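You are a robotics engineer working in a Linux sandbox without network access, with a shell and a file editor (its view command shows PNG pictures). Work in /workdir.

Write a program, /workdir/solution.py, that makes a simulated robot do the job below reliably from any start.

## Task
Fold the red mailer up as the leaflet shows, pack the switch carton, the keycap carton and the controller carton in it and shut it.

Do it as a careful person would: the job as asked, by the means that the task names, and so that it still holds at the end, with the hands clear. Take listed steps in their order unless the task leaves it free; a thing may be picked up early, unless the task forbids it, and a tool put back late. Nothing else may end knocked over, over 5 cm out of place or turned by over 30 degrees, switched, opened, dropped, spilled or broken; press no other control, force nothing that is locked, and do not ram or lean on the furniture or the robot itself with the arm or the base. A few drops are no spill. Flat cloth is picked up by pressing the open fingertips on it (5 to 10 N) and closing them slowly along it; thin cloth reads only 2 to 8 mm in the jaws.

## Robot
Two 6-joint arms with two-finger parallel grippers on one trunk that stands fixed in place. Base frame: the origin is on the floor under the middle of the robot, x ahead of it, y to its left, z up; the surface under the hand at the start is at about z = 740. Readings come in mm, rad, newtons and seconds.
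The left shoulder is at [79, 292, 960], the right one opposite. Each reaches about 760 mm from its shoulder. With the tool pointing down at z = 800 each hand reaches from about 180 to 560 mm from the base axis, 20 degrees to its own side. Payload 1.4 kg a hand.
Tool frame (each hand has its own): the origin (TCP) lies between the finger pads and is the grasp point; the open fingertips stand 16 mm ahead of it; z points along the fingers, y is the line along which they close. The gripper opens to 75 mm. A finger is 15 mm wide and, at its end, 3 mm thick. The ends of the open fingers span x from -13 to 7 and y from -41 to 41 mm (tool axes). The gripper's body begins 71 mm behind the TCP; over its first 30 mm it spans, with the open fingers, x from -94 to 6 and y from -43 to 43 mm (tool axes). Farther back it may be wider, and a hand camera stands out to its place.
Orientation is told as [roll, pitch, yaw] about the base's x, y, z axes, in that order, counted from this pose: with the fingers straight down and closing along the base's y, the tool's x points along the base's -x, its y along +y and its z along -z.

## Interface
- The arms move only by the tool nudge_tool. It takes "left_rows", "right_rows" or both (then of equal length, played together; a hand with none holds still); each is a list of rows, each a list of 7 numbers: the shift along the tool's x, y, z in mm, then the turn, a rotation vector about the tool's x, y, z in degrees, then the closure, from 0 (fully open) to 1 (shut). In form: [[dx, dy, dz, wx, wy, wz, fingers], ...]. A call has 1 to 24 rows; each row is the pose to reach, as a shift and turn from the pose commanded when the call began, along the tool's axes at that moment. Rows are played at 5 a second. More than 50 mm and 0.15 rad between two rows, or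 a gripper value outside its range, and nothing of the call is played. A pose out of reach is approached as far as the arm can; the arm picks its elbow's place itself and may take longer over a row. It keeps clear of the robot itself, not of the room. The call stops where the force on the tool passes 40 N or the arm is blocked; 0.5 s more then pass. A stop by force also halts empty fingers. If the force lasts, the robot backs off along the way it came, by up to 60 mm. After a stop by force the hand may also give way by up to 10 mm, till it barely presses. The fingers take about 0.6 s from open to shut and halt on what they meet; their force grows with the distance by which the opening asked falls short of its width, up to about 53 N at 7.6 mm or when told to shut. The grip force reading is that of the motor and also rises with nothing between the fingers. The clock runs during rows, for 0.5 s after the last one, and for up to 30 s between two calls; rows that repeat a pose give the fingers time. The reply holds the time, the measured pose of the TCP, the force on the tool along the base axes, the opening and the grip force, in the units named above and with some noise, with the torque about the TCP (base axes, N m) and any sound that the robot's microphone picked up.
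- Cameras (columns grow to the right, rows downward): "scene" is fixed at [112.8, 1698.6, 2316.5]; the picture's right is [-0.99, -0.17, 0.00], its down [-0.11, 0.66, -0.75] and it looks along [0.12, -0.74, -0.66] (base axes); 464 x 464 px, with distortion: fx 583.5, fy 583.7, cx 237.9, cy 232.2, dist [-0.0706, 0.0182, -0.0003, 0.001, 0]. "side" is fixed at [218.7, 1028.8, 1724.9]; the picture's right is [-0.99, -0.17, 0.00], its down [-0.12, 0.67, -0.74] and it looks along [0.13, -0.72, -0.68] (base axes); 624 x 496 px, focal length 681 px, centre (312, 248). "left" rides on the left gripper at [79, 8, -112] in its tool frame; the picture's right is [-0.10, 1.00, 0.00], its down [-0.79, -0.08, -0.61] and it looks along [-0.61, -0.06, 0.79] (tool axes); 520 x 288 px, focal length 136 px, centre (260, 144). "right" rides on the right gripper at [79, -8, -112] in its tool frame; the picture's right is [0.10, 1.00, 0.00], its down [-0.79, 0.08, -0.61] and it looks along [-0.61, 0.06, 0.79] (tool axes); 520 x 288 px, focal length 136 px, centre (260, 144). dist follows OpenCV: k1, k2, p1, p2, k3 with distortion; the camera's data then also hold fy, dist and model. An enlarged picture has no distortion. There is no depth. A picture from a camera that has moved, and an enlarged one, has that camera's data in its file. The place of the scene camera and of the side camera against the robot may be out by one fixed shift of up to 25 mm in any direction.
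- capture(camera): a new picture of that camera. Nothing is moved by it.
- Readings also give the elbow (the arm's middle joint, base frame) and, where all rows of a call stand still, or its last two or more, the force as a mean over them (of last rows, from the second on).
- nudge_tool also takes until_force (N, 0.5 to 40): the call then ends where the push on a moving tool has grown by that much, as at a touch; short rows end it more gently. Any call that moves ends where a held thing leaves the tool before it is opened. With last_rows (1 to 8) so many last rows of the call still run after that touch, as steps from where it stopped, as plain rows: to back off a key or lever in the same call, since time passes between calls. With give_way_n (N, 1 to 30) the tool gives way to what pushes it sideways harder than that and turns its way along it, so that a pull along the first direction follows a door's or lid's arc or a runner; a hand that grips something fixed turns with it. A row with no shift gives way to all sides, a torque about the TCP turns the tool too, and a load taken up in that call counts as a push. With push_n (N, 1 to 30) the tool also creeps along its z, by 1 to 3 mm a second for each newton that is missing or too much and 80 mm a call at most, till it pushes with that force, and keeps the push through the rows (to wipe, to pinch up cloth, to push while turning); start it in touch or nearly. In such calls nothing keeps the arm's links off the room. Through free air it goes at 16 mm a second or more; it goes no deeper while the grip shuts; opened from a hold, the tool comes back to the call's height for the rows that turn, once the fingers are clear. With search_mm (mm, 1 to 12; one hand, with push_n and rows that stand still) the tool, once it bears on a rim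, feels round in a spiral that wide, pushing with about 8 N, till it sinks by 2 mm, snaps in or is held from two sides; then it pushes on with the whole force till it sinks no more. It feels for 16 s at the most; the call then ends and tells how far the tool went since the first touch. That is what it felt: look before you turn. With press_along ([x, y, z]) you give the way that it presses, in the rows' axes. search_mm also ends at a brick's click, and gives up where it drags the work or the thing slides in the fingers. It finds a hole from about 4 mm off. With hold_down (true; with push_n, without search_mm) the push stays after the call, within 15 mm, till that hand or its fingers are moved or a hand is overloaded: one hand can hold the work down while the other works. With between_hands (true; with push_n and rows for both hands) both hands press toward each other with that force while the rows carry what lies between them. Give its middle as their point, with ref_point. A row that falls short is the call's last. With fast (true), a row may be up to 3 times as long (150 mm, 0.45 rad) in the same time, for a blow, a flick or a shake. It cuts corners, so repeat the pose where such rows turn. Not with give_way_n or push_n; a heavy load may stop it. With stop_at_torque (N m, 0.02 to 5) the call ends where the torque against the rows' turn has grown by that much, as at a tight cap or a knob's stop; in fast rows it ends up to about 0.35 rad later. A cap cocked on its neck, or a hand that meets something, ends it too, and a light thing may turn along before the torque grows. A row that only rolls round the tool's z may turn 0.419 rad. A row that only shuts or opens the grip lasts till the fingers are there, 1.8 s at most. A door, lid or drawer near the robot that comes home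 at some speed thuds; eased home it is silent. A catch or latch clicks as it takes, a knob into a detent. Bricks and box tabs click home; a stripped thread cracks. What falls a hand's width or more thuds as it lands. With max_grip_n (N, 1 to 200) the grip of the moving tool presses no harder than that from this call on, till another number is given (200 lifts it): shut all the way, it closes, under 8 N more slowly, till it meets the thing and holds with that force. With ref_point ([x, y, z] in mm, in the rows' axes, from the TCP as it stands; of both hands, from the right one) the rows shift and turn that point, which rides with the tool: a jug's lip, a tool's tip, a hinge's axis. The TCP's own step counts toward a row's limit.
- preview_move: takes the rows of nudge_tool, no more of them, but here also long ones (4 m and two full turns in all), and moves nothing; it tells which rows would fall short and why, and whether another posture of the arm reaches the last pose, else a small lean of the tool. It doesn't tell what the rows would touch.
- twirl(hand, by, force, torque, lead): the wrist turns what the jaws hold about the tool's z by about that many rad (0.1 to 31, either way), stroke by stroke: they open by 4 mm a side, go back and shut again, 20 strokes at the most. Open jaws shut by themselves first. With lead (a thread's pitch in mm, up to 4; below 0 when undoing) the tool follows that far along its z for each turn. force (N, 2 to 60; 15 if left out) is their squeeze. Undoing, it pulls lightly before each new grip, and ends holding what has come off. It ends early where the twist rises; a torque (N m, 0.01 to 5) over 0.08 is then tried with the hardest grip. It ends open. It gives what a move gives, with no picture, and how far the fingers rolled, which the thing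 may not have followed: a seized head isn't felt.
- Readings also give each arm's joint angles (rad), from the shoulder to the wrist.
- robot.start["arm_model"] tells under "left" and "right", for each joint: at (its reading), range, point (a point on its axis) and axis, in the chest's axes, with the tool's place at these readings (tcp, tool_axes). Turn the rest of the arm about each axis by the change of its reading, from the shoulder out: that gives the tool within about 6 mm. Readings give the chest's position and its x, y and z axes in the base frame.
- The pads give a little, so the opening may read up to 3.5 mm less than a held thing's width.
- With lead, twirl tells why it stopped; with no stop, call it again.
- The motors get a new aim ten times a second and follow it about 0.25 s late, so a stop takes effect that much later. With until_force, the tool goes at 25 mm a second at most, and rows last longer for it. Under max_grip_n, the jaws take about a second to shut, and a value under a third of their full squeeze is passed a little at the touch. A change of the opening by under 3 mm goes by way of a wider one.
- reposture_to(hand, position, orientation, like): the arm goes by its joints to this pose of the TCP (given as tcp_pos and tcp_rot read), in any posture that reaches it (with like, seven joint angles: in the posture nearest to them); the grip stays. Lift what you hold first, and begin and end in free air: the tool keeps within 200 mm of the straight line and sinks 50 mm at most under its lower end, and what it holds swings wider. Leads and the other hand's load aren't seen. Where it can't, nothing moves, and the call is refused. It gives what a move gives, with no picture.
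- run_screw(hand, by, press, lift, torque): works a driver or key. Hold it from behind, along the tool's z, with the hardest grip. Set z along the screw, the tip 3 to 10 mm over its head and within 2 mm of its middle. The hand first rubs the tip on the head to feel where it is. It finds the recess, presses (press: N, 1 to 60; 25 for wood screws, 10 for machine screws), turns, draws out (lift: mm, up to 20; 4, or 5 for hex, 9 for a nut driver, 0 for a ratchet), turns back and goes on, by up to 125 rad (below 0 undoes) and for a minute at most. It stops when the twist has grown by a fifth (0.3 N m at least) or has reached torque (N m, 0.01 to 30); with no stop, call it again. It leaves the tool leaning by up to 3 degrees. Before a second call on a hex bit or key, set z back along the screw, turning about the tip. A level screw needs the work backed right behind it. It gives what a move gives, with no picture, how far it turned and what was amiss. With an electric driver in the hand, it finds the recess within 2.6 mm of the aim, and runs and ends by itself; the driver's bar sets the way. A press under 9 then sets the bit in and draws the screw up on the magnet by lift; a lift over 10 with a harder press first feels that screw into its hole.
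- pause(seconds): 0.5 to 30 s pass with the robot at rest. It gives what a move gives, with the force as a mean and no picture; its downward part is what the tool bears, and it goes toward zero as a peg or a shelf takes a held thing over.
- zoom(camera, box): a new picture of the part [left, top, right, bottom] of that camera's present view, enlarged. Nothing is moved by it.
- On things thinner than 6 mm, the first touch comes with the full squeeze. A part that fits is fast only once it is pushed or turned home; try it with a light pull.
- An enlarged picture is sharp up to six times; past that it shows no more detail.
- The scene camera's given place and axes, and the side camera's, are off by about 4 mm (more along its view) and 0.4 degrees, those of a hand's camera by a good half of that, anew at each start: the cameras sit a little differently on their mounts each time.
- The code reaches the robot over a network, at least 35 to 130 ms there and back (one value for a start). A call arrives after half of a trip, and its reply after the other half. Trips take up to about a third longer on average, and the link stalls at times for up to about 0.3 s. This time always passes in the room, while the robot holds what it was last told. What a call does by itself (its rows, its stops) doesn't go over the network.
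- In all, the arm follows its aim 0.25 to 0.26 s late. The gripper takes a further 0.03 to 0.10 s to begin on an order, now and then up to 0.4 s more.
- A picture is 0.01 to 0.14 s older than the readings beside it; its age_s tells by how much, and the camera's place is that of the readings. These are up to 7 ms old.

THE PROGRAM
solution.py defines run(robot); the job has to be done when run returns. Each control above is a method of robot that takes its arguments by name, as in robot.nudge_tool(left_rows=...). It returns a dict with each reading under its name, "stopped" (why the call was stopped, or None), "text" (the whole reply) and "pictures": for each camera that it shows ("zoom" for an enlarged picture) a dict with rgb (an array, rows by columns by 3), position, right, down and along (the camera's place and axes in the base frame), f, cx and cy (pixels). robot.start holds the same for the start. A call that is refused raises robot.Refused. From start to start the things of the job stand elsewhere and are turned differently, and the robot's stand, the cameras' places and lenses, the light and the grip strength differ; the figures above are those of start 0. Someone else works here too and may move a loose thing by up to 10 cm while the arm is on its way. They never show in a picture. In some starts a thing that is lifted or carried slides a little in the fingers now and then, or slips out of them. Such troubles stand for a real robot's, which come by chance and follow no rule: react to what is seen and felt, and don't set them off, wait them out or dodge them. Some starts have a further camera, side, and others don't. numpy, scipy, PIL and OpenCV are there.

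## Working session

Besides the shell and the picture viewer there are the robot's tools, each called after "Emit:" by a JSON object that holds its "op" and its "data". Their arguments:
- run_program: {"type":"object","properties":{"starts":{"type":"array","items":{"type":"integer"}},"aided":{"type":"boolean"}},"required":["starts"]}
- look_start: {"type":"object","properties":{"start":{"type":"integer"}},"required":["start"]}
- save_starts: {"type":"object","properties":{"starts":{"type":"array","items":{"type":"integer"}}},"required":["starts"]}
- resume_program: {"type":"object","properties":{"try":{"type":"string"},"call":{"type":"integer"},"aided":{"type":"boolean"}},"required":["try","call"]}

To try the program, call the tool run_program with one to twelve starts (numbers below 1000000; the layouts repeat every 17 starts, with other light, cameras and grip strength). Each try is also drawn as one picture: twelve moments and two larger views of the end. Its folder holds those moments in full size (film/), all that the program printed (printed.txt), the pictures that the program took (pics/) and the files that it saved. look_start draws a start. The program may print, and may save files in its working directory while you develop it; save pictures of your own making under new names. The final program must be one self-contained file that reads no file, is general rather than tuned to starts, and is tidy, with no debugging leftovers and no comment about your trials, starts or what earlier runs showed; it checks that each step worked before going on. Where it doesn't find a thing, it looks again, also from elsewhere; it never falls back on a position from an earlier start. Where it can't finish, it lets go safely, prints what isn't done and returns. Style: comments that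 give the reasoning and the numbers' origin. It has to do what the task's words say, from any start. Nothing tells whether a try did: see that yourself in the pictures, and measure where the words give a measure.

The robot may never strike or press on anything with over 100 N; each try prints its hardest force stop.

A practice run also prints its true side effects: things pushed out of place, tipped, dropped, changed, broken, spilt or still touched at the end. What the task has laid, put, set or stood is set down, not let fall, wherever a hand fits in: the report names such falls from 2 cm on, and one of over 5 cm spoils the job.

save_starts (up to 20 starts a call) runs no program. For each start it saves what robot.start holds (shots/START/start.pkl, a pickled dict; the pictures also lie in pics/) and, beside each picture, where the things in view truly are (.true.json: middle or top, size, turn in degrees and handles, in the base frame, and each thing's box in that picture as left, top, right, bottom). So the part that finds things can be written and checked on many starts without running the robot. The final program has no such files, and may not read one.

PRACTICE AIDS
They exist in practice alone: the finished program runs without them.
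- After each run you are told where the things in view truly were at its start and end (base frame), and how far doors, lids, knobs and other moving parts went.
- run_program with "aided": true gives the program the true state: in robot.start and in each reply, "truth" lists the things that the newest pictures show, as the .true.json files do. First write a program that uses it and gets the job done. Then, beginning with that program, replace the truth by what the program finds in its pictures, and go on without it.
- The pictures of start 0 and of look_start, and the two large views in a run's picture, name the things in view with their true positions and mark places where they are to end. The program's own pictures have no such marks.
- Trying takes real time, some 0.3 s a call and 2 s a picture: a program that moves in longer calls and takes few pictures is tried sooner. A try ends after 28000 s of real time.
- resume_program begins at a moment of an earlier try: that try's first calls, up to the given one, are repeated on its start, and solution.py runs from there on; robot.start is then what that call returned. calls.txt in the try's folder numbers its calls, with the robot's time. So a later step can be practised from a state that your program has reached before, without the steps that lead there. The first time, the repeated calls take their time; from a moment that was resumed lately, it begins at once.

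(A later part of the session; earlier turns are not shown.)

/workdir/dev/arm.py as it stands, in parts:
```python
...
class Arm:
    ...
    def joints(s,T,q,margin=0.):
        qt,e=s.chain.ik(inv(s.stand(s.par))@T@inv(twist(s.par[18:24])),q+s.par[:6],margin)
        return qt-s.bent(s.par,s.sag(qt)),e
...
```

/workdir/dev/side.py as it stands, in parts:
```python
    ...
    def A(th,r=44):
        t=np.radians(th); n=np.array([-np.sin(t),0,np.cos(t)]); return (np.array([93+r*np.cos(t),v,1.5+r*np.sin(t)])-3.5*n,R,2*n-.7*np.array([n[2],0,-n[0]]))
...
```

```bash
mkdir -p /workdir/src && cd /workdir/src && cat > a_base.py <<'E'
"""Fold the red mailer, pack the three cartons in it and shut it.

The mailer is a roll-end tray with a hinged lid. The program keeps a model of it (its place on the
table and the angle of every crease), fits that model to the pictures of the two hand cameras before
and after each step, and repeats a step whose result it does not see. The arms are soft, so every
waypoint names the force that the finger is to exert there and the command is laid beyond the
waypoint by as much as the joints give under that force.

Units are mm, N and N mm; angles are degrees, except joint angles and rotation vectors (rad).
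"""
from collections import namedtuple
from copy import copy
from itertools import product

import cv2
import numpy as np
from scipy.optimize import least_squares, minimize
from scipy.spatial.transform import Rotation

HANDS = ('left', 'right')
OTHER = {'left': 'right', 'right': 'left'}
SIDE = {'left': -1, 'right': 1}
TABLE = 740.0
ZERO = np.zeros(3)


class Trouble(Exception):
    """A move or a step did not go as planned."""


# ---------------------------------------------------------------------------------------- geometry

def sin(degrees):
    return np.sin(np.radians(degrees))


def cos(degrees):
    return np.cos(np.radians(degrees))


def unit(v):
    return np.asarray(v, float) / np.linalg.norm(v)


def rotation(vector):
    return cv2.Rodrigues(np.asarray(vector, float))[0]


def rotation_vector(R):
    return Rotation.from_matrix(R).as_rotvec()


def rx(degrees):
    return rotation([np.radians(degrees), 0, 0])


def ry(degrees):
    return rotation([0, np.radians(degrees), 0])


def rz(degrees):
    return rotation([0, 0, np.radians(degrees)])


def pose(place=ZERO, R=np.eye(3)):
    T = np.eye(4)
    T[:3, :3], T[:3, 3] = R, place
    return T


def inv(T):
    return pose(-T[:3, :3].T @ T[:3, 3], T[:3, :3].T)


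def apply(T, points):
    return np.asarray(points, float) @ T[:3, :3].T + T[:3, 3]


def about(point, R):
    """The turn R about an axis through a point."""
    return pose(point - R @ point, R)


def twist(x):
    return pose(x[:3], rotation(x[3:]))


def difference(A, B):
    """Shift and rotation vector that lead from pose B to pose A."""
    return np.r_[A[:3, 3] - B[:3, 3], rotation_vector(A[:3, :3] @ B[:3, :3].T)]


def blend(A, B, share):
    step = share * difference(B, A)
    return pose(A[:3, 3] + step[:3], rotation(step[3:]) @ A[:3, :3])


def on_table(x, y, yaw):
    return pose([x, y, TABLE], rz(yaw))


def yaw_of(T):
    return np.degrees(np.arctan2(T[1, 0], T[0, 0]))


def wrapped(degrees):
    return (degrees + 180) % 360 - 180


E
cat > b_arm.py <<'E'
# -------------------------------------------------------------------------------------------- arms

TOOL_DOWN = np.diag([-1.0, 1.0, -1.0])      # the attitude from which the readings count
TIP = np.array([1.0, 0.0, 16.0])            # middle of the shut fingers' flat end, tool frame
FULL_GAP = 75.0
JOINTS = [0, 1, 3, 4, 5, 6]                 # the third joint of the readings never moves
# Measured on the arms: how far friction leaves each joint behind its command (rad), and the
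# joints' spring rates (N m per rad).
STICK = np.array([0.003, 0.0065, 0.005, 0.004, 0.004, 0.004])
SPRING = np.array([80.0, 80.0, 80.0, 10.0, 10.0, 10.0])
# An arm's errors, as their usual value and spread: for each joint an offset, a bend per N m of
# weight and a backlash; then the tool's pose on the wrist and the arm's pose on the trunk.
ERROR_MEAN = np.r_[np.zeros(6), 0, 0.001, 0, 0.006, 0.006, 0, 0, 0, 0, [0.001] * 3, np.zeros(12)]
ERROR_SPREAD = np.r_[np.radians([0.5, 0.7, 0.7, 1.4, 1.4, 1.4]), 0.0005, 0.001, 0.001, 0.004, 0.004, 0.003,
                     [0.001] * 6, [0.7] * 3, np.radians([0.25] * 3), [2.0] * 3, np.radians([0.7, 0.7, 0.2])]
BACKLASH_TORQUE = np.array([1, 1, 1, 0.05, 0.03, 0.01])     # N m that take a joint's play up


def read_pose(reply, hand):
    return pose(reply[hand + '_tcp_pos'], Rotation.from_euler('xyz', reply[hand + '_tcp_rot']).as_matrix() @ TOOL_DOWN)


def camera_pose(picture):
    axes = np.c_[picture['right'], picture['down'], picture['along']]
    return pose(picture['position'], Rotation.from_matrix(axes).as_matrix())


class Chain:
    """The joints of one arm as robot.start describes them."""

    def __init__(self, model, chest):
        self.at = np.array(model['at'])[JOINTS]
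        self.low, self.high = np.array(model['range'])[JOINTS].T
        self.points = np.array(model['point'])[JOINTS] + chest
        self.axes = np.array([unit(a) for a in np.array(model['axis'])[JOINTS]])
        self.tool = pose(model['tcp'] + chest, Rotation.from_matrix(np.transpose(model['tool_axes'])).as_matrix())

    def forward(self, q):
        """The tool's pose, its Jacobian and the places of the joints."""
        R, shift, places, axes = np.eye(3), ZERO, np.zeros((6, 3)), np.zeros((6, 3))
        for i in range(6):
            places[i], axes[i] = R @ self.points[i] + shift, R @ self.axes[i]
            R = R @ rotation(self.axes[i] * (q[i] - self.at[i]))
            shift = places[i] - R @ self.points[i]
        T = pose(shift, R) @ self.tool
        return T, np.r_[np.cross(axes, T[:3, 3] - places).T, axes.T], places

    def inverse(self, T, q):
        """The joint angles near q for a tool pose, and by how much they miss it (1 rad as 200 mm)."""
        weight = np.array([1, 1, 1, 200, 200, 200.0])
        for _ in range(40):
            reached, J, _ = self.forward(q)
            miss, J = difference(T, reached) * weight, J * weight[:, None]
            if np.linalg.norm(miss) < 0.05:
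                break
            step = np.linalg.solve(J.T @ J + 25 * np.eye(6), J.T @ miss)
            q = np.clip(q + step * min(1, 0.4 / np.abs(step).max()), self.low, self.high)
        return q, np.linalg.norm(miss)


class Arm:
    """Where a soft arm truly is for its readings, and what to command to bring it somewhere."""

    def __init__(self, hand, start):
        self.chain = Chain(start['arm_model'][hand], np.array(start['chest position']))
        self.errors = ERROR_MEAN
        self.q = self.chain.at
        self.camera = inv(read_pose(start, hand)) @ camera_pose(start['pictures'][hand])
        self.gap = FULL_GAP
        self.settle(read_pose(start, hand))

    def settle(self, command):
        """Take the present pose as the aim, as the robot does after a stop."""
        self.command, self.aim, self.load = command, self.true_pose(), np.zeros(6)
        self.q_aim, self.trailing = self.q, np.zeros(6)

    def weight_torque(self, q):
        """N m on each joint, for upper arm, forearm, wrist and gripper of 1.5, 1, 0.8 and 0.9 kg."""
        T, J, at = self.chain.forward(q)
        links = ((1, 1.5, (at[1] + at[2]) / 2), (2, 1.0, (at[2] + at[3]) / 2),
                 (3, 0.8, at[4]), (5, 0.9, (2 * at[5] + T[:3, 3]) / 3))
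        return np.array([sum(kg * np.cross(middle - at[i], [0, 0, -0.00981]) @ J[3:, i]
                             for joint, kg, middle in links if joint >= i) for i in range(6)])

    @staticmethod
    def bend(errors, torque):
        return errors[:6] + errors[6:12] * torque + errors[12:18] * np.tanh(torque / BACKLASH_TORQUE)

    def mount(self, errors):
        return pose(self.chain.points[0]) @ twist(errors[24:]) @ pose(-self.chain.points[0])

    def pose_with(self, errors, q, torque):
        return self.mount(errors) @ self.chain.forward(q + self.bend(errors, torque))[0] @ twist(errors[18:24])

    def true_pose(self):
        return self.pose_with(self.errors, self.q, self.weight_torque(self.q))

    def tip(self):
        return apply(self.true_pose(), TIP)

    def readings_for(self, T, near):
        wanted = inv(self.mount(self.errors)) @ T @ inv(twist(self.errors[18:24]))
        q, miss = self.chain.inverse(wanted, near + self.errors[:6])
        return q - self.bend(self.errors, self.weight_torque(q)), miss

    def plan(self, T, load):
        """The command that brings the tool truly to T while it exerts a force and a moment at TIP."""
        q, miss = self.readings_for(T, self.q_aim)
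        if miss > 2:
            raise Trouble('a pose is out of reach')
        tool, J, _ = self.chain.forward(q)
        at_tip = np.r_[J[:3] + np.cross(J[3:].T, tool[:3, :3] @ TIP).T, J[3:]]
        self.trailing = np.clip(self.trailing + (q - self.q_aim) / 0.004, -1, 1)
        self.aim, self.load, self.q_aim = T, load, q
        self.command = self.chain.forward(q + at_tip.T @ load / 1000 / SPRING + STICK * self.trailing)[0]
        return self.command


# A waypoint: the tool's point `part` goes to `place` with the attitude `turn` and exerts `force`
# there; `gap` is the opening (None: as before) and `also` holds further pairs of force and part.
# Waypoints are written for the right hand in the mailer's frame and mirrored for the left hand.
Way = namedtuple('Way', 'place turn force part gap also', defaults=(ZERO, TIP, None, ()))
Row = namedtuple('Row', 'pose load gap')
# The frame of a mailer that lies square in front of the robot, with its origin under the trunk.
AHEAD = on_table(0, 0, -90)


def held(lean=0, pitch=0, yaw=0):
    """The right hand's attitude. All 0: fingers down, their wide back toward the lid, closing along u.

    lean tips the wrist outward, pitch tips it toward the robot, yaw turns the fingers' back inward.
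    """
    return ry(lean) @ rx(pitch) @ rz(yaw) @ np.array([[0, -1, 0], [-1, 0, 0], [0, 0, -1.0]])


def shifted(way, shift, force=ZERO):
    return way._replace(place=np.add(way.place, shift), force=force, also=())


class Rig:
    """The robot, and what is known of the things in front of it."""

    def __init__(self, robot):
        self.robot = robot
        self.arm = {hand: Arm(hand, robot.start) for hand in HANDS}
        self.box = AHEAD        # the mailer's frame
        self.fold = {}          # crease angles; those not named are flat
        self.cartons = {}       # name -> pose of each carton that is not packed yet
        self.clicked = False
        self.read(robot.start)

    def read(self, reply):
        if 'left_tcp_pos' in reply:
            self.reply = reply
            for hand, arm in self.arm.items():
                arm.q = np.array(reply[hand + '_joint angles'])[JOINTS]
        self.clicked |= 'click' in reply['text']
        return reply

    def call(self, control, **arguments):
        try:
            return self.read(getattr(self.robot, control)(**arguments))
        except self.robot.Refused as refusal:
            raise Trouble(f'{control} was refused: {refusal}') from refusal

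    def width(self, hand):
        return self.reply[hand + '_gripper_width']

    def off_aim(self, hand):
        return self.arm[hand].tip() - apply(self.arm[hand].aim, TIP)

    def resolve(self, hand, way, frame=None):
        """A waypoint as the TCP's pose in the base frame and the force and moment at TIP."""
        frame = self.box if frame is None else frame
        M, Y = frame[:3, :3] @ np.diag([SIDE[hand], 1, 1]), np.diag([1, SIDE[hand], 1])
        R = M @ way.turn @ Y
        load = sum(np.r_[M @ force, np.cross(R @ Y @ (part - TIP), M @ force)]
                   for force, part in ((way.force, way.part), *way.also))
        return Row(pose(frame[:3, 3] + M @ way.place - R @ Y @ way.part, R), load, way.gap)

    def legs(self, hand, ways, frame=None):
        """For each waypoint the rows that lead to it: 35 mm, 0.11 rad, 3 N or 12 mm of opening a row."""
        arm = self.arm[hand]
        last, legs = Row(arm.aim, arm.load, arm.gap), []
        for way in ways:
            goal = way if isinstance(way, Row) else self.resolve(hand, way, frame)
            goal = goal._replace(gap=last.gap if goal.gap is None else goal.gap)
            step = difference(goal.pose, last.pose)
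            effort = np.linalg.norm((goal.load - last.load) * [1, 1, 0.6, 0.005, 0.005, 0.005])
            count = int(np.ceil(max(1, np.linalg.norm(step[:3]) / 35 + effort / 3,
                                    np.linalg.norm(step[3:]) / 0.11 + effort / 4, abs(goal.gap - last.gap) / 12)))
            legs.append([Row(blend(last.pose, goal.pose, s), last.load + s * (goal.load - last.load),
                             last.gap + s * (goal.gap - last.gap)) for s in np.arange(1, count + 1) / count])
            last = goal
        return legs

    def move(self, hand, *ways, **options):
        self.move_both({hand: ways}, **options)

    def mirror(self, *ways, **options):
        self.move_both({hand: ways for hand in HANDS}, **options)

    def move_both(self, ways, frame=None, in_step=False, **options):
        """Each hand follows its waypoints; in step, they pass each pair of them at the same moment."""
        legs = {hand: self.legs(hand, ways[hand], frame) for hand in ways}
        if in_step:
            counts = [max(map(len, pair)) for pair in zip(*legs.values())]
            legs = {hand: [[leg[-(-(i + 1) * len(leg) // n) - 1] for i in range(n)] for leg, n in zip(legs[hand], counts)]
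                    for hand in legs}
        self.play({hand: sum(legs[hand], []) for hand in legs}, **options)

    def grip(self, hands, gap, force=200, rows=4):
        """Set the opening where the hands stand; the squeeze stays limited to `force` from here on."""
        self.play({hand: [Row(self.arm[hand].aim, self.arm[hand].load, gap)] * rows for hand in hands}, max_grip_n=force)

    def play(self, paths, **options):
        """Send rows to the robot. They are all planned first, so nothing moves if one is out of reach."""
        arms = {hand: copy(self.arm[hand]) for hand in paths}
        steps = []
        for i in range(max(map(len, paths.values()))):
            rows = {hand: path[min(i, len(path) - 1)] for hand, path in paths.items()}
            before = {hand: arm.command for hand, arm in arms.items()}
            jumps = np.array([difference(arm.plan(*rows[hand][:2]), before[hand]) for hand, arm in arms.items()])
            parts = 1 + int((np.linalg.norm(jumps.reshape(-1, 2, 3), axis=2) / [49, 0.147]).max())    # a row's limits
            steps += [{hand: (blend(before[hand], arm.command, (k + 1) / parts), rows[hand].gap)
                       for hand, arm in arms.items()} for k in range(parts)]
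        for first in range(0, len(steps), 24):
            self.send(steps[first:first + 24], options)
        for hand, arm in arms.items():
            arm.q, arm.gap = self.arm[hand].q, paths[hand][-1].gap
            self.arm[hand] = arm

    def send(self, steps, options):
        arguments = {}
        for hand in steps[0]:
            moves = [(inv(self.arm[hand].command) @ step[hand][0], step[hand][1]) for step in steps]
            arguments[hand + '_rows'] = [np.r_[T[:3, 3], np.degrees(rotation_vector(T[:3, :3])),
                                               np.clip(1 - gap / FULL_GAP, 0, 1)].tolist() for T, gap in moves]
        reply = self.call('nudge_tool', **arguments, **options)
        for hand, (command, gap) in steps[-1].items():
            self.arm[hand].command, self.arm[hand].gap = command, gap
        if reply['stopped'] or 'out of reach' in reply['text']:
            for hand, arm in self.arm.items():
                arm.settle(read_pose(reply, hand))
            raise Trouble(reply['stopped'] or 'a hand fell short of its pose')

    def wait(self, seconds):
        self.call('pause', seconds=seconds)

    def shot(self, hand, box=None):
        """A picture from a hand's camera, or an enlarged part of it."""
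        if box is None:
            picture = self.call('capture', camera=hand)['pictures'][hand]
        else:
            picture = self.call('zoom', camera=hand, box=box)['pictures']['zoom']
        return Shot(picture, self.arm[hand].true_pose() @ self.arm[hand].camera)


E
cat > c_model.py <<'E'
# -------------------------------------------------------------------------------------- the mailer
# The mailer's frame: origin on the table under the middle of the base, u to the right, v toward
# the lid, z up. The outlines are those of the flat blank, measured in pictures of it.

CARD = 3.0      # thickness; the creases lie in the middle of it
# A panel hangs on its parent by a crease through `at`, square to the direction `out`.
Panel = namedtuple('Panel', 'parent at out outline')


def panels():
    def symmetric(half):
        return half + [(-u, v) for u, v in half[::-1]]

    def flipped(points, along_u, along_v=1):
        return [(u * along_u, v * along_v) for u, v in points][::along_u * along_v]

    table = {
        'base': (None, None, None, symmetric([(93, -51.5), (93, 51.5)])),
        'front': ('base', (0, -51.5), (0, -1),
                  symmetric([(0, -98.6), (5.6, -100), (9.6, -104), (11, -109.4), (90, -109.4), (90, -51.5)])),
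        'back': ('base', (0, 51.5), (0, 1), symmetric([(90, 51.5), (90, 110)])),
        'lid': ('back', (0, 110), (0, 1), symmetric([(82.3, 110), (82.3, 209.6)])),
        'tuck': ('lid', (0, 209.6), (0, 1),
                 symmetric([(77.3, 209.6), (77.3, 240), (75.6, 248.3), (70.8, 255.3), (63.8, 259.9), (55.5, 261.6)]))}
    ear = [(90, 55), (133, 55), (137.4, 59.3), (137.4, 91.7), (112.8, 105.9), (90, 107.4)]
    for hand, s in SIDE.items():
        for name, parent, u, outline in (
                ('outer', 'base', 93, flipped([(93, -51.5), (99, -53), (151.3, -53), (151.3, 53), (99, 53), (93, 51.5)], s)),
                ('top', hand + ' outer', 151.3, flipped([(151.3, -48.9), (158.1, -48.7), (158.1, 48.7), (151.3, 48.9)], s)),
                ('inner', hand + ' top', 158.1, flipped([(158.1, -48.7), (214, -45.5), (214, 45.5), (158.1, 48.7)], s)),
                ('front ear', 'front', 90, flipped(ear, s, -1)),
                ('back ear', 'back', 90, flipped(ear, s)),
                ('wing', 'lid', 82.3, flipped([(82.3, 113.4), (90.4, 114.2), (97.5, 117.3), (104.9, 122.4), (115, 132.1),
                                               (123, 142.5), (131, 155), (131, 186), (82.3, 203.2)], s))):
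            table[f'{hand} {name}'] = (parent, (u * s, 0), (s, 0), outline)
    return {name: Panel(*entry[:3], np.array([(u, v, 0.0) for u, v in entry[3]])) for name, entry in table.items()}


PANELS = panels()


def crease(name):
    """A point of a crease and its axis, in the flat blank."""
    panel = PANELS[name]
    return np.array([*panel.at, CARD / 2]), np.array([panel.out[1], -panel.out[0], 0.0])


def panel_poses(fold):
    """For each panel, what takes its points from the flat blank to the folded mailer."""
    poses = {'base': np.eye(4)}
    for name, panel in list(PANELS.items())[1:]:
        point, axis = crease(name)
        poses[name] = poses[panel.parent] @ about(point, rotation(axis * np.radians(fold.get(name, 0))))
    return poses


def carried_by(name):
    return [name] + [moved for child, panel in PANELS.items() if panel.parent == name for moved in carried_by(child)]


def rim_points(spacing=4):
    """Points along all outlines: the number of their panel, their place and the outward direction."""
    points = []
    for index, panel in enumerate(PANELS.values()):
        for a, b in zip(panel.outline, np.roll(panel.outline, -1, 0)):
            count = int(np.linalg.norm(b - a) / spacing)
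            points += [(index, a + (b - a) * (i + 0.5) / count, np.cross(unit(b - a), [0, 0, 1])) for i in range(count)]
    return map(np.array, zip(*points))


RIM_PANEL, RIM, RIM_OUT = rim_points()
RIM_MOVED_BY = {name: np.isin(np.array(list(PANELS))[RIM_PANEL], carried_by(name)) for name in PANELS}


def place_rim(poses, points):
    T = np.array(list(poses))[RIM_PANEL]
    return np.einsum('nij,nj->ni', T[:, :3, :3], points) + T[:, :3, 3]


E
cat > d_see.py <<'E'
# ------------------------------------------------------------------------------ seeing the mailer

class Shot:
    """A picture, the pose of its camera, and which of its pixels show the red card."""

    def __init__(self, picture, camera):
        self.lens = {key: picture[key] for key in ('f', 'fy', 'cx', 'cy', 'dist') if key in picture}
        self.rgb, self.camera = picture['rgb'].astype('f4'), camera
        self.size = np.array(self.rgb.shape[1::-1])
        R, G, B = cv2.GaussianBlur(self.rgb, (0, 0), 0.6).transpose(2, 0, 1)
        # Ratios of colours hold in any light. The black fingers are neither card nor background:
        # they may hide either, and background has to be brighter than the card's green to count.
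        self.card = (R - G > 0.38 * R) & (R - G > 10) & (B > 0.6 * G) & (B < 1.6 * G + 5)
        self.background = (R - G < 0.25 * R) & (G > 1.15 * (np.median(G[self.card]) if self.card.any() else 40))
        self.vote = self.card.astype('f4') - self.background

    def pixel(self, X):
        """Where points in the camera's frame lie in the picture."""
        x, y = np.moveaxis(X[..., :2] / np.maximum(X[..., 2:], 1e-3), -1, 0)
        lens = self.lens
        if 'dist' in lens:
            k1, k2, p1, p2, k3 = lens['dist']
            r = np.minimum(x * x + y * y, 6)
            k = 1 + r * (k1 + r * (k2 + r * k3))
            x, y = x * k + 2 * p1 * x * y + p2 * (r + 2 * x * x), y * k + p1 * (r + 2 * y * y) + 2 * p2 * x * y
        return np.stack([x * lens['f'] + lens['cx'], y * lens.get('fy', lens['f']) + lens['cy']], -1) - 0.5

    def at(self, image, points):
        """An image's values at a two-dimensional array of points in the base frame."""
        return sample(image, self.pixel(apply(inv(self.camera), points)))


def sample(image, xy):
    """An image's values between its pixels; 0 outside of it."""
    return cv2.remap(image.astype('f4'), np.clip(xy, -9, 9999).astype('f4'), None, cv2.INTER_LINEAR)


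def seen_faces(view, fold):
    """The panels' poses in a camera, each moved to the face of the card that the camera sees."""
    poses = [view @ T for T in panel_poses(fold).values()]
    return [T @ pose([0, 0, CARD * (-T[:3, 2] @ T[:3, 3] > CARD / 2)]) for T in poses]


def silhouette(shot, faces):
    mask = np.zeros(shot.card.shape, 'u1')
    for T, panel in zip(faces, PANELS.values()):
        X = apply(T, panel.outline)
        if X[:, 2].min() > 10:
            cv2.fillPoly(mask, [np.round(shot.pixel(X) * 16).astype('i4')], 1, shift=4)
    return cv2.morphologyEx(mask, cv2.MORPH_CLOSE, np.ones((3, 3), 'u1'))


def overlap(shots, box, fold):
    """Card pixels that the model covers less the background pixels that it covers."""
    return sum(shot.vote[silhouette(shot, seen_faces(inv(shot.camera) @ box, fold)) > 0].sum() for shot in shots)


def mismatch(shots, box, fold):
    """The share of the mailer's picture that the model gets wrong by more than a pixel or two."""
    wrong = area = 0
    for shot in shots:
        mask = silhouette(shot, seen_faces(inv(shot.camera) @ box, fold))
        # Print on the lid and cartons in the tray are holes in the card, and no mismatch.
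        outlines = cv2.findContours(shot.card.astype('u1'), cv2.RETR_EXTERNAL, cv2.CHAIN_APPROX_SIMPLE)[0]
        filled = cv2.drawContours(np.zeros_like(mask), outlines, -1, 1, -1)
        patches = cv2.connectedComponents(filled)[1]
        card = np.isin(patches, patches[(mask & filled) > 0])
        margin = np.ones((5, 5), 'u1')
        wrong += (card & ~cv2.dilate(mask, margin).astype(bool)).sum()
        wrong += (shot.background & ~card & cv2.erode(mask, margin).astype(bool)).sum()
        area += (card & (mask > 0)).sum()
    return (wrong + 50) / (area + 50)


def search_box(shots, box, fold, span, turn):
    """The pose within a span (mm) and a turn of `box` that puts most of the model's points on card."""
    points = place_rim(panel_poses(fold).values(), RIM - 3 * RIM_OUT)[::7]
    x, y, yaw = *box[:2, 3], yaw_of(box)
    step, swing = min(20, span / 3), min(8, turn / 2)
    for _ in range(3):
        shifts = np.array([(x + dx, y + dy, TABLE) for dx, dy in product(np.arange(-span, span + 0.1, step), repeat=2)])
        yaws = yaw + np.arange(-turn, turn + 0.1, swing)
        votes = [cv2.GaussianBlur(shot.vote, (0, 0), 0.5 + step / 6) for shot in shots]
        scores = np.array([sum(shot.at(vote, shifts[:, None] + points @ rz(angle).T).sum(1)
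                               for shot, vote in zip(shots, votes)) for angle in yaws])
        best_yaw, best_shift = np.unravel_index(scores.argmax(), scores.shape)
        x, y, yaw = *shifts[best_shift, :2], yaws[best_yaw]
        span, turn, step, swing = step, swing, step / 3, swing / 3
    return on_table(x, y, yaw)


def edge_offsets(shot, view, fold, reach):
    """The model's outline points: their numbers, places in the camera, picture normals, and how many
    pixels farther out the edge of the card is seen."""
    faces = seen_faces(view, fold)
    X = place_rim(faces, RIM)
    xy = shot.pixel(X)
    along = shot.pixel(place_rim(faces, RIM + np.cross(RIM_OUT, [0, 0, 1]))) - xy
    outward = shot.pixel(place_rim(faces, RIM + RIM_OUT)) - xy
    normal = along[:, ::-1] * [1, -1] / (np.linalg.norm(along, axis=1)[:, None] + 1e-9)
    normal *= np.sign((normal * outward).sum(1))[:, None]
    inside = sample(silhouette(shot, faces), xy[:, None] + np.array([-4, -2, 2, 3.5, 5, 7])[:, None] * normal[:, None]) > 0.5
    used = np.flatnonzero((X[:, 2] > 20) & (xy > 3).all(1) & (xy < shot.size - 4).all(1)
                          & inside[:, :2].all(1) & ~inside[:, 2:].any(1))
    if not len(used):
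        return used, X[used], normal[used], np.zeros(0)
    # Along each normal, in half pixels: the steepest fall of redness with card before it and
    # background behind it, nearer ones preferred.
    offsets = np.arange(-reach - 6, reach + 8.1, 0.5)
    line = xy[used, None] + offsets[:, None] * normal[used, None]
    red = sample(shot.rgb[..., 0] - shot.rgb[..., 1], line)
    card, background = sample(shot.card, line) > 0.5, sample(shot.background, line) > 0.5
    k = np.arange(12, len(offsets) - 16)
    fall = red[:, k - 2] + red[:, k - 1] - red[:, k + 1] - red[:, k + 2]
    is_edge = card[:, k - 5] & ~card[:, k + 5] & (background[:, k + 8] | background[:, k + 15])
    score = fall * is_edge * (1 - 0.5 * np.abs(offsets[k]) / reach)
    around = np.clip(score.argmax(1)[:, None] + np.arange(-3, 4), 0, len(k) - 1)
    fall = np.take_along_axis(fall, around, 1)
    weight = np.maximum(fall - 0.3 * fall[:, 3:4], 0)
    found = (weight * offsets[k][around]).sum(1) / (weight.sum(1) + 1e-9)
    good = score.max(1) > 5
    return used[good], X[used[good]], normal[used[good]], found[good]


Fit = namedtuple('Fit', 'box fold cameras points scatter')


def fit_edges(shots, box, fold, doubt, box_doubt=(50, 0.5), camera_doubt=(0.7, 0.003), reaches=(10, 6, 4, 3, 2, 2)):
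    """Fit the model's outline to the card's edges. `doubt` names creases and how far each may be
    off; the other two tell that (mm, rad) for the mailer's pose and for the cameras."""
    fold, cameras = {**dict.fromkeys(doubt, 0.0), **fold}, [shot.camera for shot in shots]
    own = 3 + len(doubt)
    spread = np.r_[box_doubt[0], box_doubt, np.radians(list(doubt.values())), np.tile(np.repeat(camera_doubt, 3), len(shots))]
    total = np.zeros(len(spread))
    for reach in reaches:
        poses, slopes, offsets = panel_poses(fold), [], []
        for i, (shot, camera) in enumerate(zip(shots, cameras)):
            view = inv(camera) @ box
            used, X, normal, found = edge_offsets(shot, view, fold, reach)
            per_mm = shot.lens['f'] * np.c_[normal / X[:, 2:], -(normal * X[:, :2]).sum(1) / X[:, 2] ** 2]
            J = np.zeros((len(used), len(spread)))
            J[:, :2] = per_mm @ view[:3, :2]
            J[:, 2] = (np.cross(view[:3, 2], X - view[:3, 3]) * per_mm).sum(1)
            for j, name in enumerate(doubt):
                (point, axis), T = crease(name), view @ poses[name]
                J[:, 3 + j] = (np.cross(T[:3, :3] @ axis, X - apply(T, point)) * per_mm).sum(1) * RIM_MOVED_BY[name][used]
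            J[:, own + 6 * i:own + 6 * i + 6] = -np.c_[per_mm, np.cross(X, per_mm)]
            slopes.append(J)
            offsets.append(found)
        J, found = np.vstack(slopes), np.concatenate(offsets)
        if len(found) < 20:
            return Fit(box, fold, cameras, 0, np.inf)
        step = np.zeros(len(spread))
        for tolerance in (reach, reach / 2, reach / 4, max(0.3, reach / 6)):      # false edges lose weight
            weight = 4 / reach ** 2 / (1 + ((found - J @ step) / tolerance) ** 2)
            step = np.linalg.solve(J.T @ (J * weight[:, None]) + np.diag(spread ** -2),
                                   J.T @ (weight * found) - total / spread ** 2)
        total += step
        box = box @ pose([*step[:2], 0], rotation([0, 0, step[2]]))
        fold.update({name: fold[name] + np.degrees(turn) for name, turn in zip(doubt, step[3:])})
        cameras = [camera @ twist(step[own + 6 * i:own + 6 * i + 6]) for i, camera in enumerate(cameras)]
    left = np.abs(found - J @ step)
    return Fit(box, fold, cameras, int((left < 1).sum()), np.median(left))


E
cat > e_cal.py <<'E'
# ------------------------------------------------------------------------------------- calibration
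# The readings are off by some millimetres and degrees, and folding needs about a millimetre. The
# flat blank is a large target of known shape: seen from several postures it gives each arm's errors.

# (u, x, z) of the fingertips and (lean, pitch, yaw): postures like those of the work itself.
CALIBRATION_VIEWS = (((150, 300, 110), (10, 0, 20)), ((140, 270, 80), (30, 0, 90)), ((150, 390, 70), (35, 17, 90)),
                     ((190, 440, 110), (60, 0, 80)), ((170, 410, 60), (52, 26, 0)), ((170, 380, 70), (40, 0, -55)),
                     ((150, 470, 80), (8, 28, -10)), ((240, 380, 150), (10, 15, 0)))
FINGER_CORNERS = np.array([[7.3, -38.6, 13], [7.3, 38.6, 13]])      # the open fingers' topmost points in a picture


def centre_camera(rig, hand):
    """Correct the camera's place on the hand by where it sees the open fingertips."""
    arm, shot = rig.arm[hand], rig.shot(hand, [205, 105, 315, 165])
    red = cv2.GaussianBlur(shot.rgb[..., 0], (0, 0), 1)     # table and card are both bright in red

    def expected(shift):
        return shot.pixel(apply(inv(arm.camera), FINGER_CORNERS + shift))

    seen = []
    for x, y in expected(ZERO).astype(int):
        left, top = max(0, x - 45), max(0, y - 45)
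        window = red[top:y + 60, left:x + 45]
        dark = window < (np.median(window[:12]) + np.percentile(window[-30:], 15)) / 2
        count, labels, sizes, _ = cv2.connectedComponentsWithStats(dark.astype('u1'))
        if count < 2:
            return False
        rows, columns = np.nonzero(labels == 1 + sizes[1:, cv2.CC_STAT_AREA].argmax())
        seen.append([left + columns[rows <= rows.min() + 3].mean(), top + rows.min() - 0.5])
    fit = least_squares(lambda shift: (expected(shift) - seen).ravel(), ZERO)
    if np.abs(fit.x).max() > 8 or np.abs(fit.fun).max() > 4:
        return False
    arm.camera = pose(-fit.x) @ arm.camera
    return True


def blank_in_tool(rig, hand):
    """The pose of the flat blank as this hand sees it, or None."""
    shot = rig.shot(hand)
    guess = search_box([shot], on_table(360, 0, 0), {}, 200, 180)
    fit = fit_edges([shot], guess, {}, {}, (0.01, 1e-5), (30, 0.1), (24, 16, 12, 8, 5, 3, 2, 2, 2))
    shot.camera = fit.cameras[0]
    if fit.points < 100 or fit.scatter > 0.3 or mismatch([shot], fit.box, {}) > 0.05:
        return None
    return inv(shot.camera) @ fit.box


def solve_errors(rig, views):
    """Fit both arms' errors and the blank's pose to the views; tell how far each view is off (mm)."""
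    count = len(ERROR_MEAN)
    hand, q, torque, blank = views[-1]
    first = rig.arm[hand].pose_with(ERROR_MEAN, q, torque) @ rig.arm[hand].camera @ blank

    def unpack(x):
        errors = {hand: ERROR_MEAN + ERROR_SPREAD * x[i * count:(i + 1) * count] for i, hand in enumerate(HANDS)}
        return errors, on_table(*(first[:2, 3] + x[-3:-1]), yaw_of(first) + x[-1])

    def misses(x):
        errors, box = unpack(x)
        # A view is good to about 0.5 mm and 0.002 rad.
        return np.concatenate([x[:-3]] + [
            difference(rig.arm[hand].pose_with(errors[hand], q, torque), box @ inv(rig.arm[hand].camera @ blank))
            / np.repeat([0.5, 0.002], 3) for hand, q, torque, blank in views])

    fit = least_squares(misses, np.zeros(2 * count + 3), max_nfev=5)
    return (*unpack(fit.x), 0.5 * np.linalg.norm(fit.fun[2 * count:].reshape(-1, 6), axis=1))


def calibrate(rig):
    """Find the flat blank and, from it, the errors of both arms."""
    views, centred = [], set()
    rig.mirror(Way((200, 300, 190), held(), gap=FULL_GAP), frame=AHEAD)
    for place, attitude in CALIBRATION_VIEWS:
        way = Way(place, held(*attitude))
        rig.move_both({hand: [way._replace(gap=0 if hand in centred else FULL_GAP), way] for hand in HANDS}, AHEAD)
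        for hand, arm in rig.arm.items():
            if hand not in centred and centre_camera(rig, hand):
                centred.add(hand)
            blank = blank_in_tool(rig, hand)
            if blank is not None:
                views.append((hand, arm.q, arm.weight_torque(arm.q), blank))
    # Views that disagree with the rest are dropped one by one.
    while len(centred) == 2 and all(sum(view[0] == hand for view in views) >= 6 for hand in HANDS):
        errors, box, off = solve_errors(rig, views)
        if off.max() < 4:
            rig.box = box
            for hand, arm in rig.arm.items():
                arm.errors = errors[hand]
                arm.aim = arm.pose_with(arm.errors, arm.q_aim, arm.weight_torque(arm.q_aim))
            return
        views.pop(off.argmax())
    raise Trouble('the flat mailer was not seen well enough')


E
```

```text
(no output)
```

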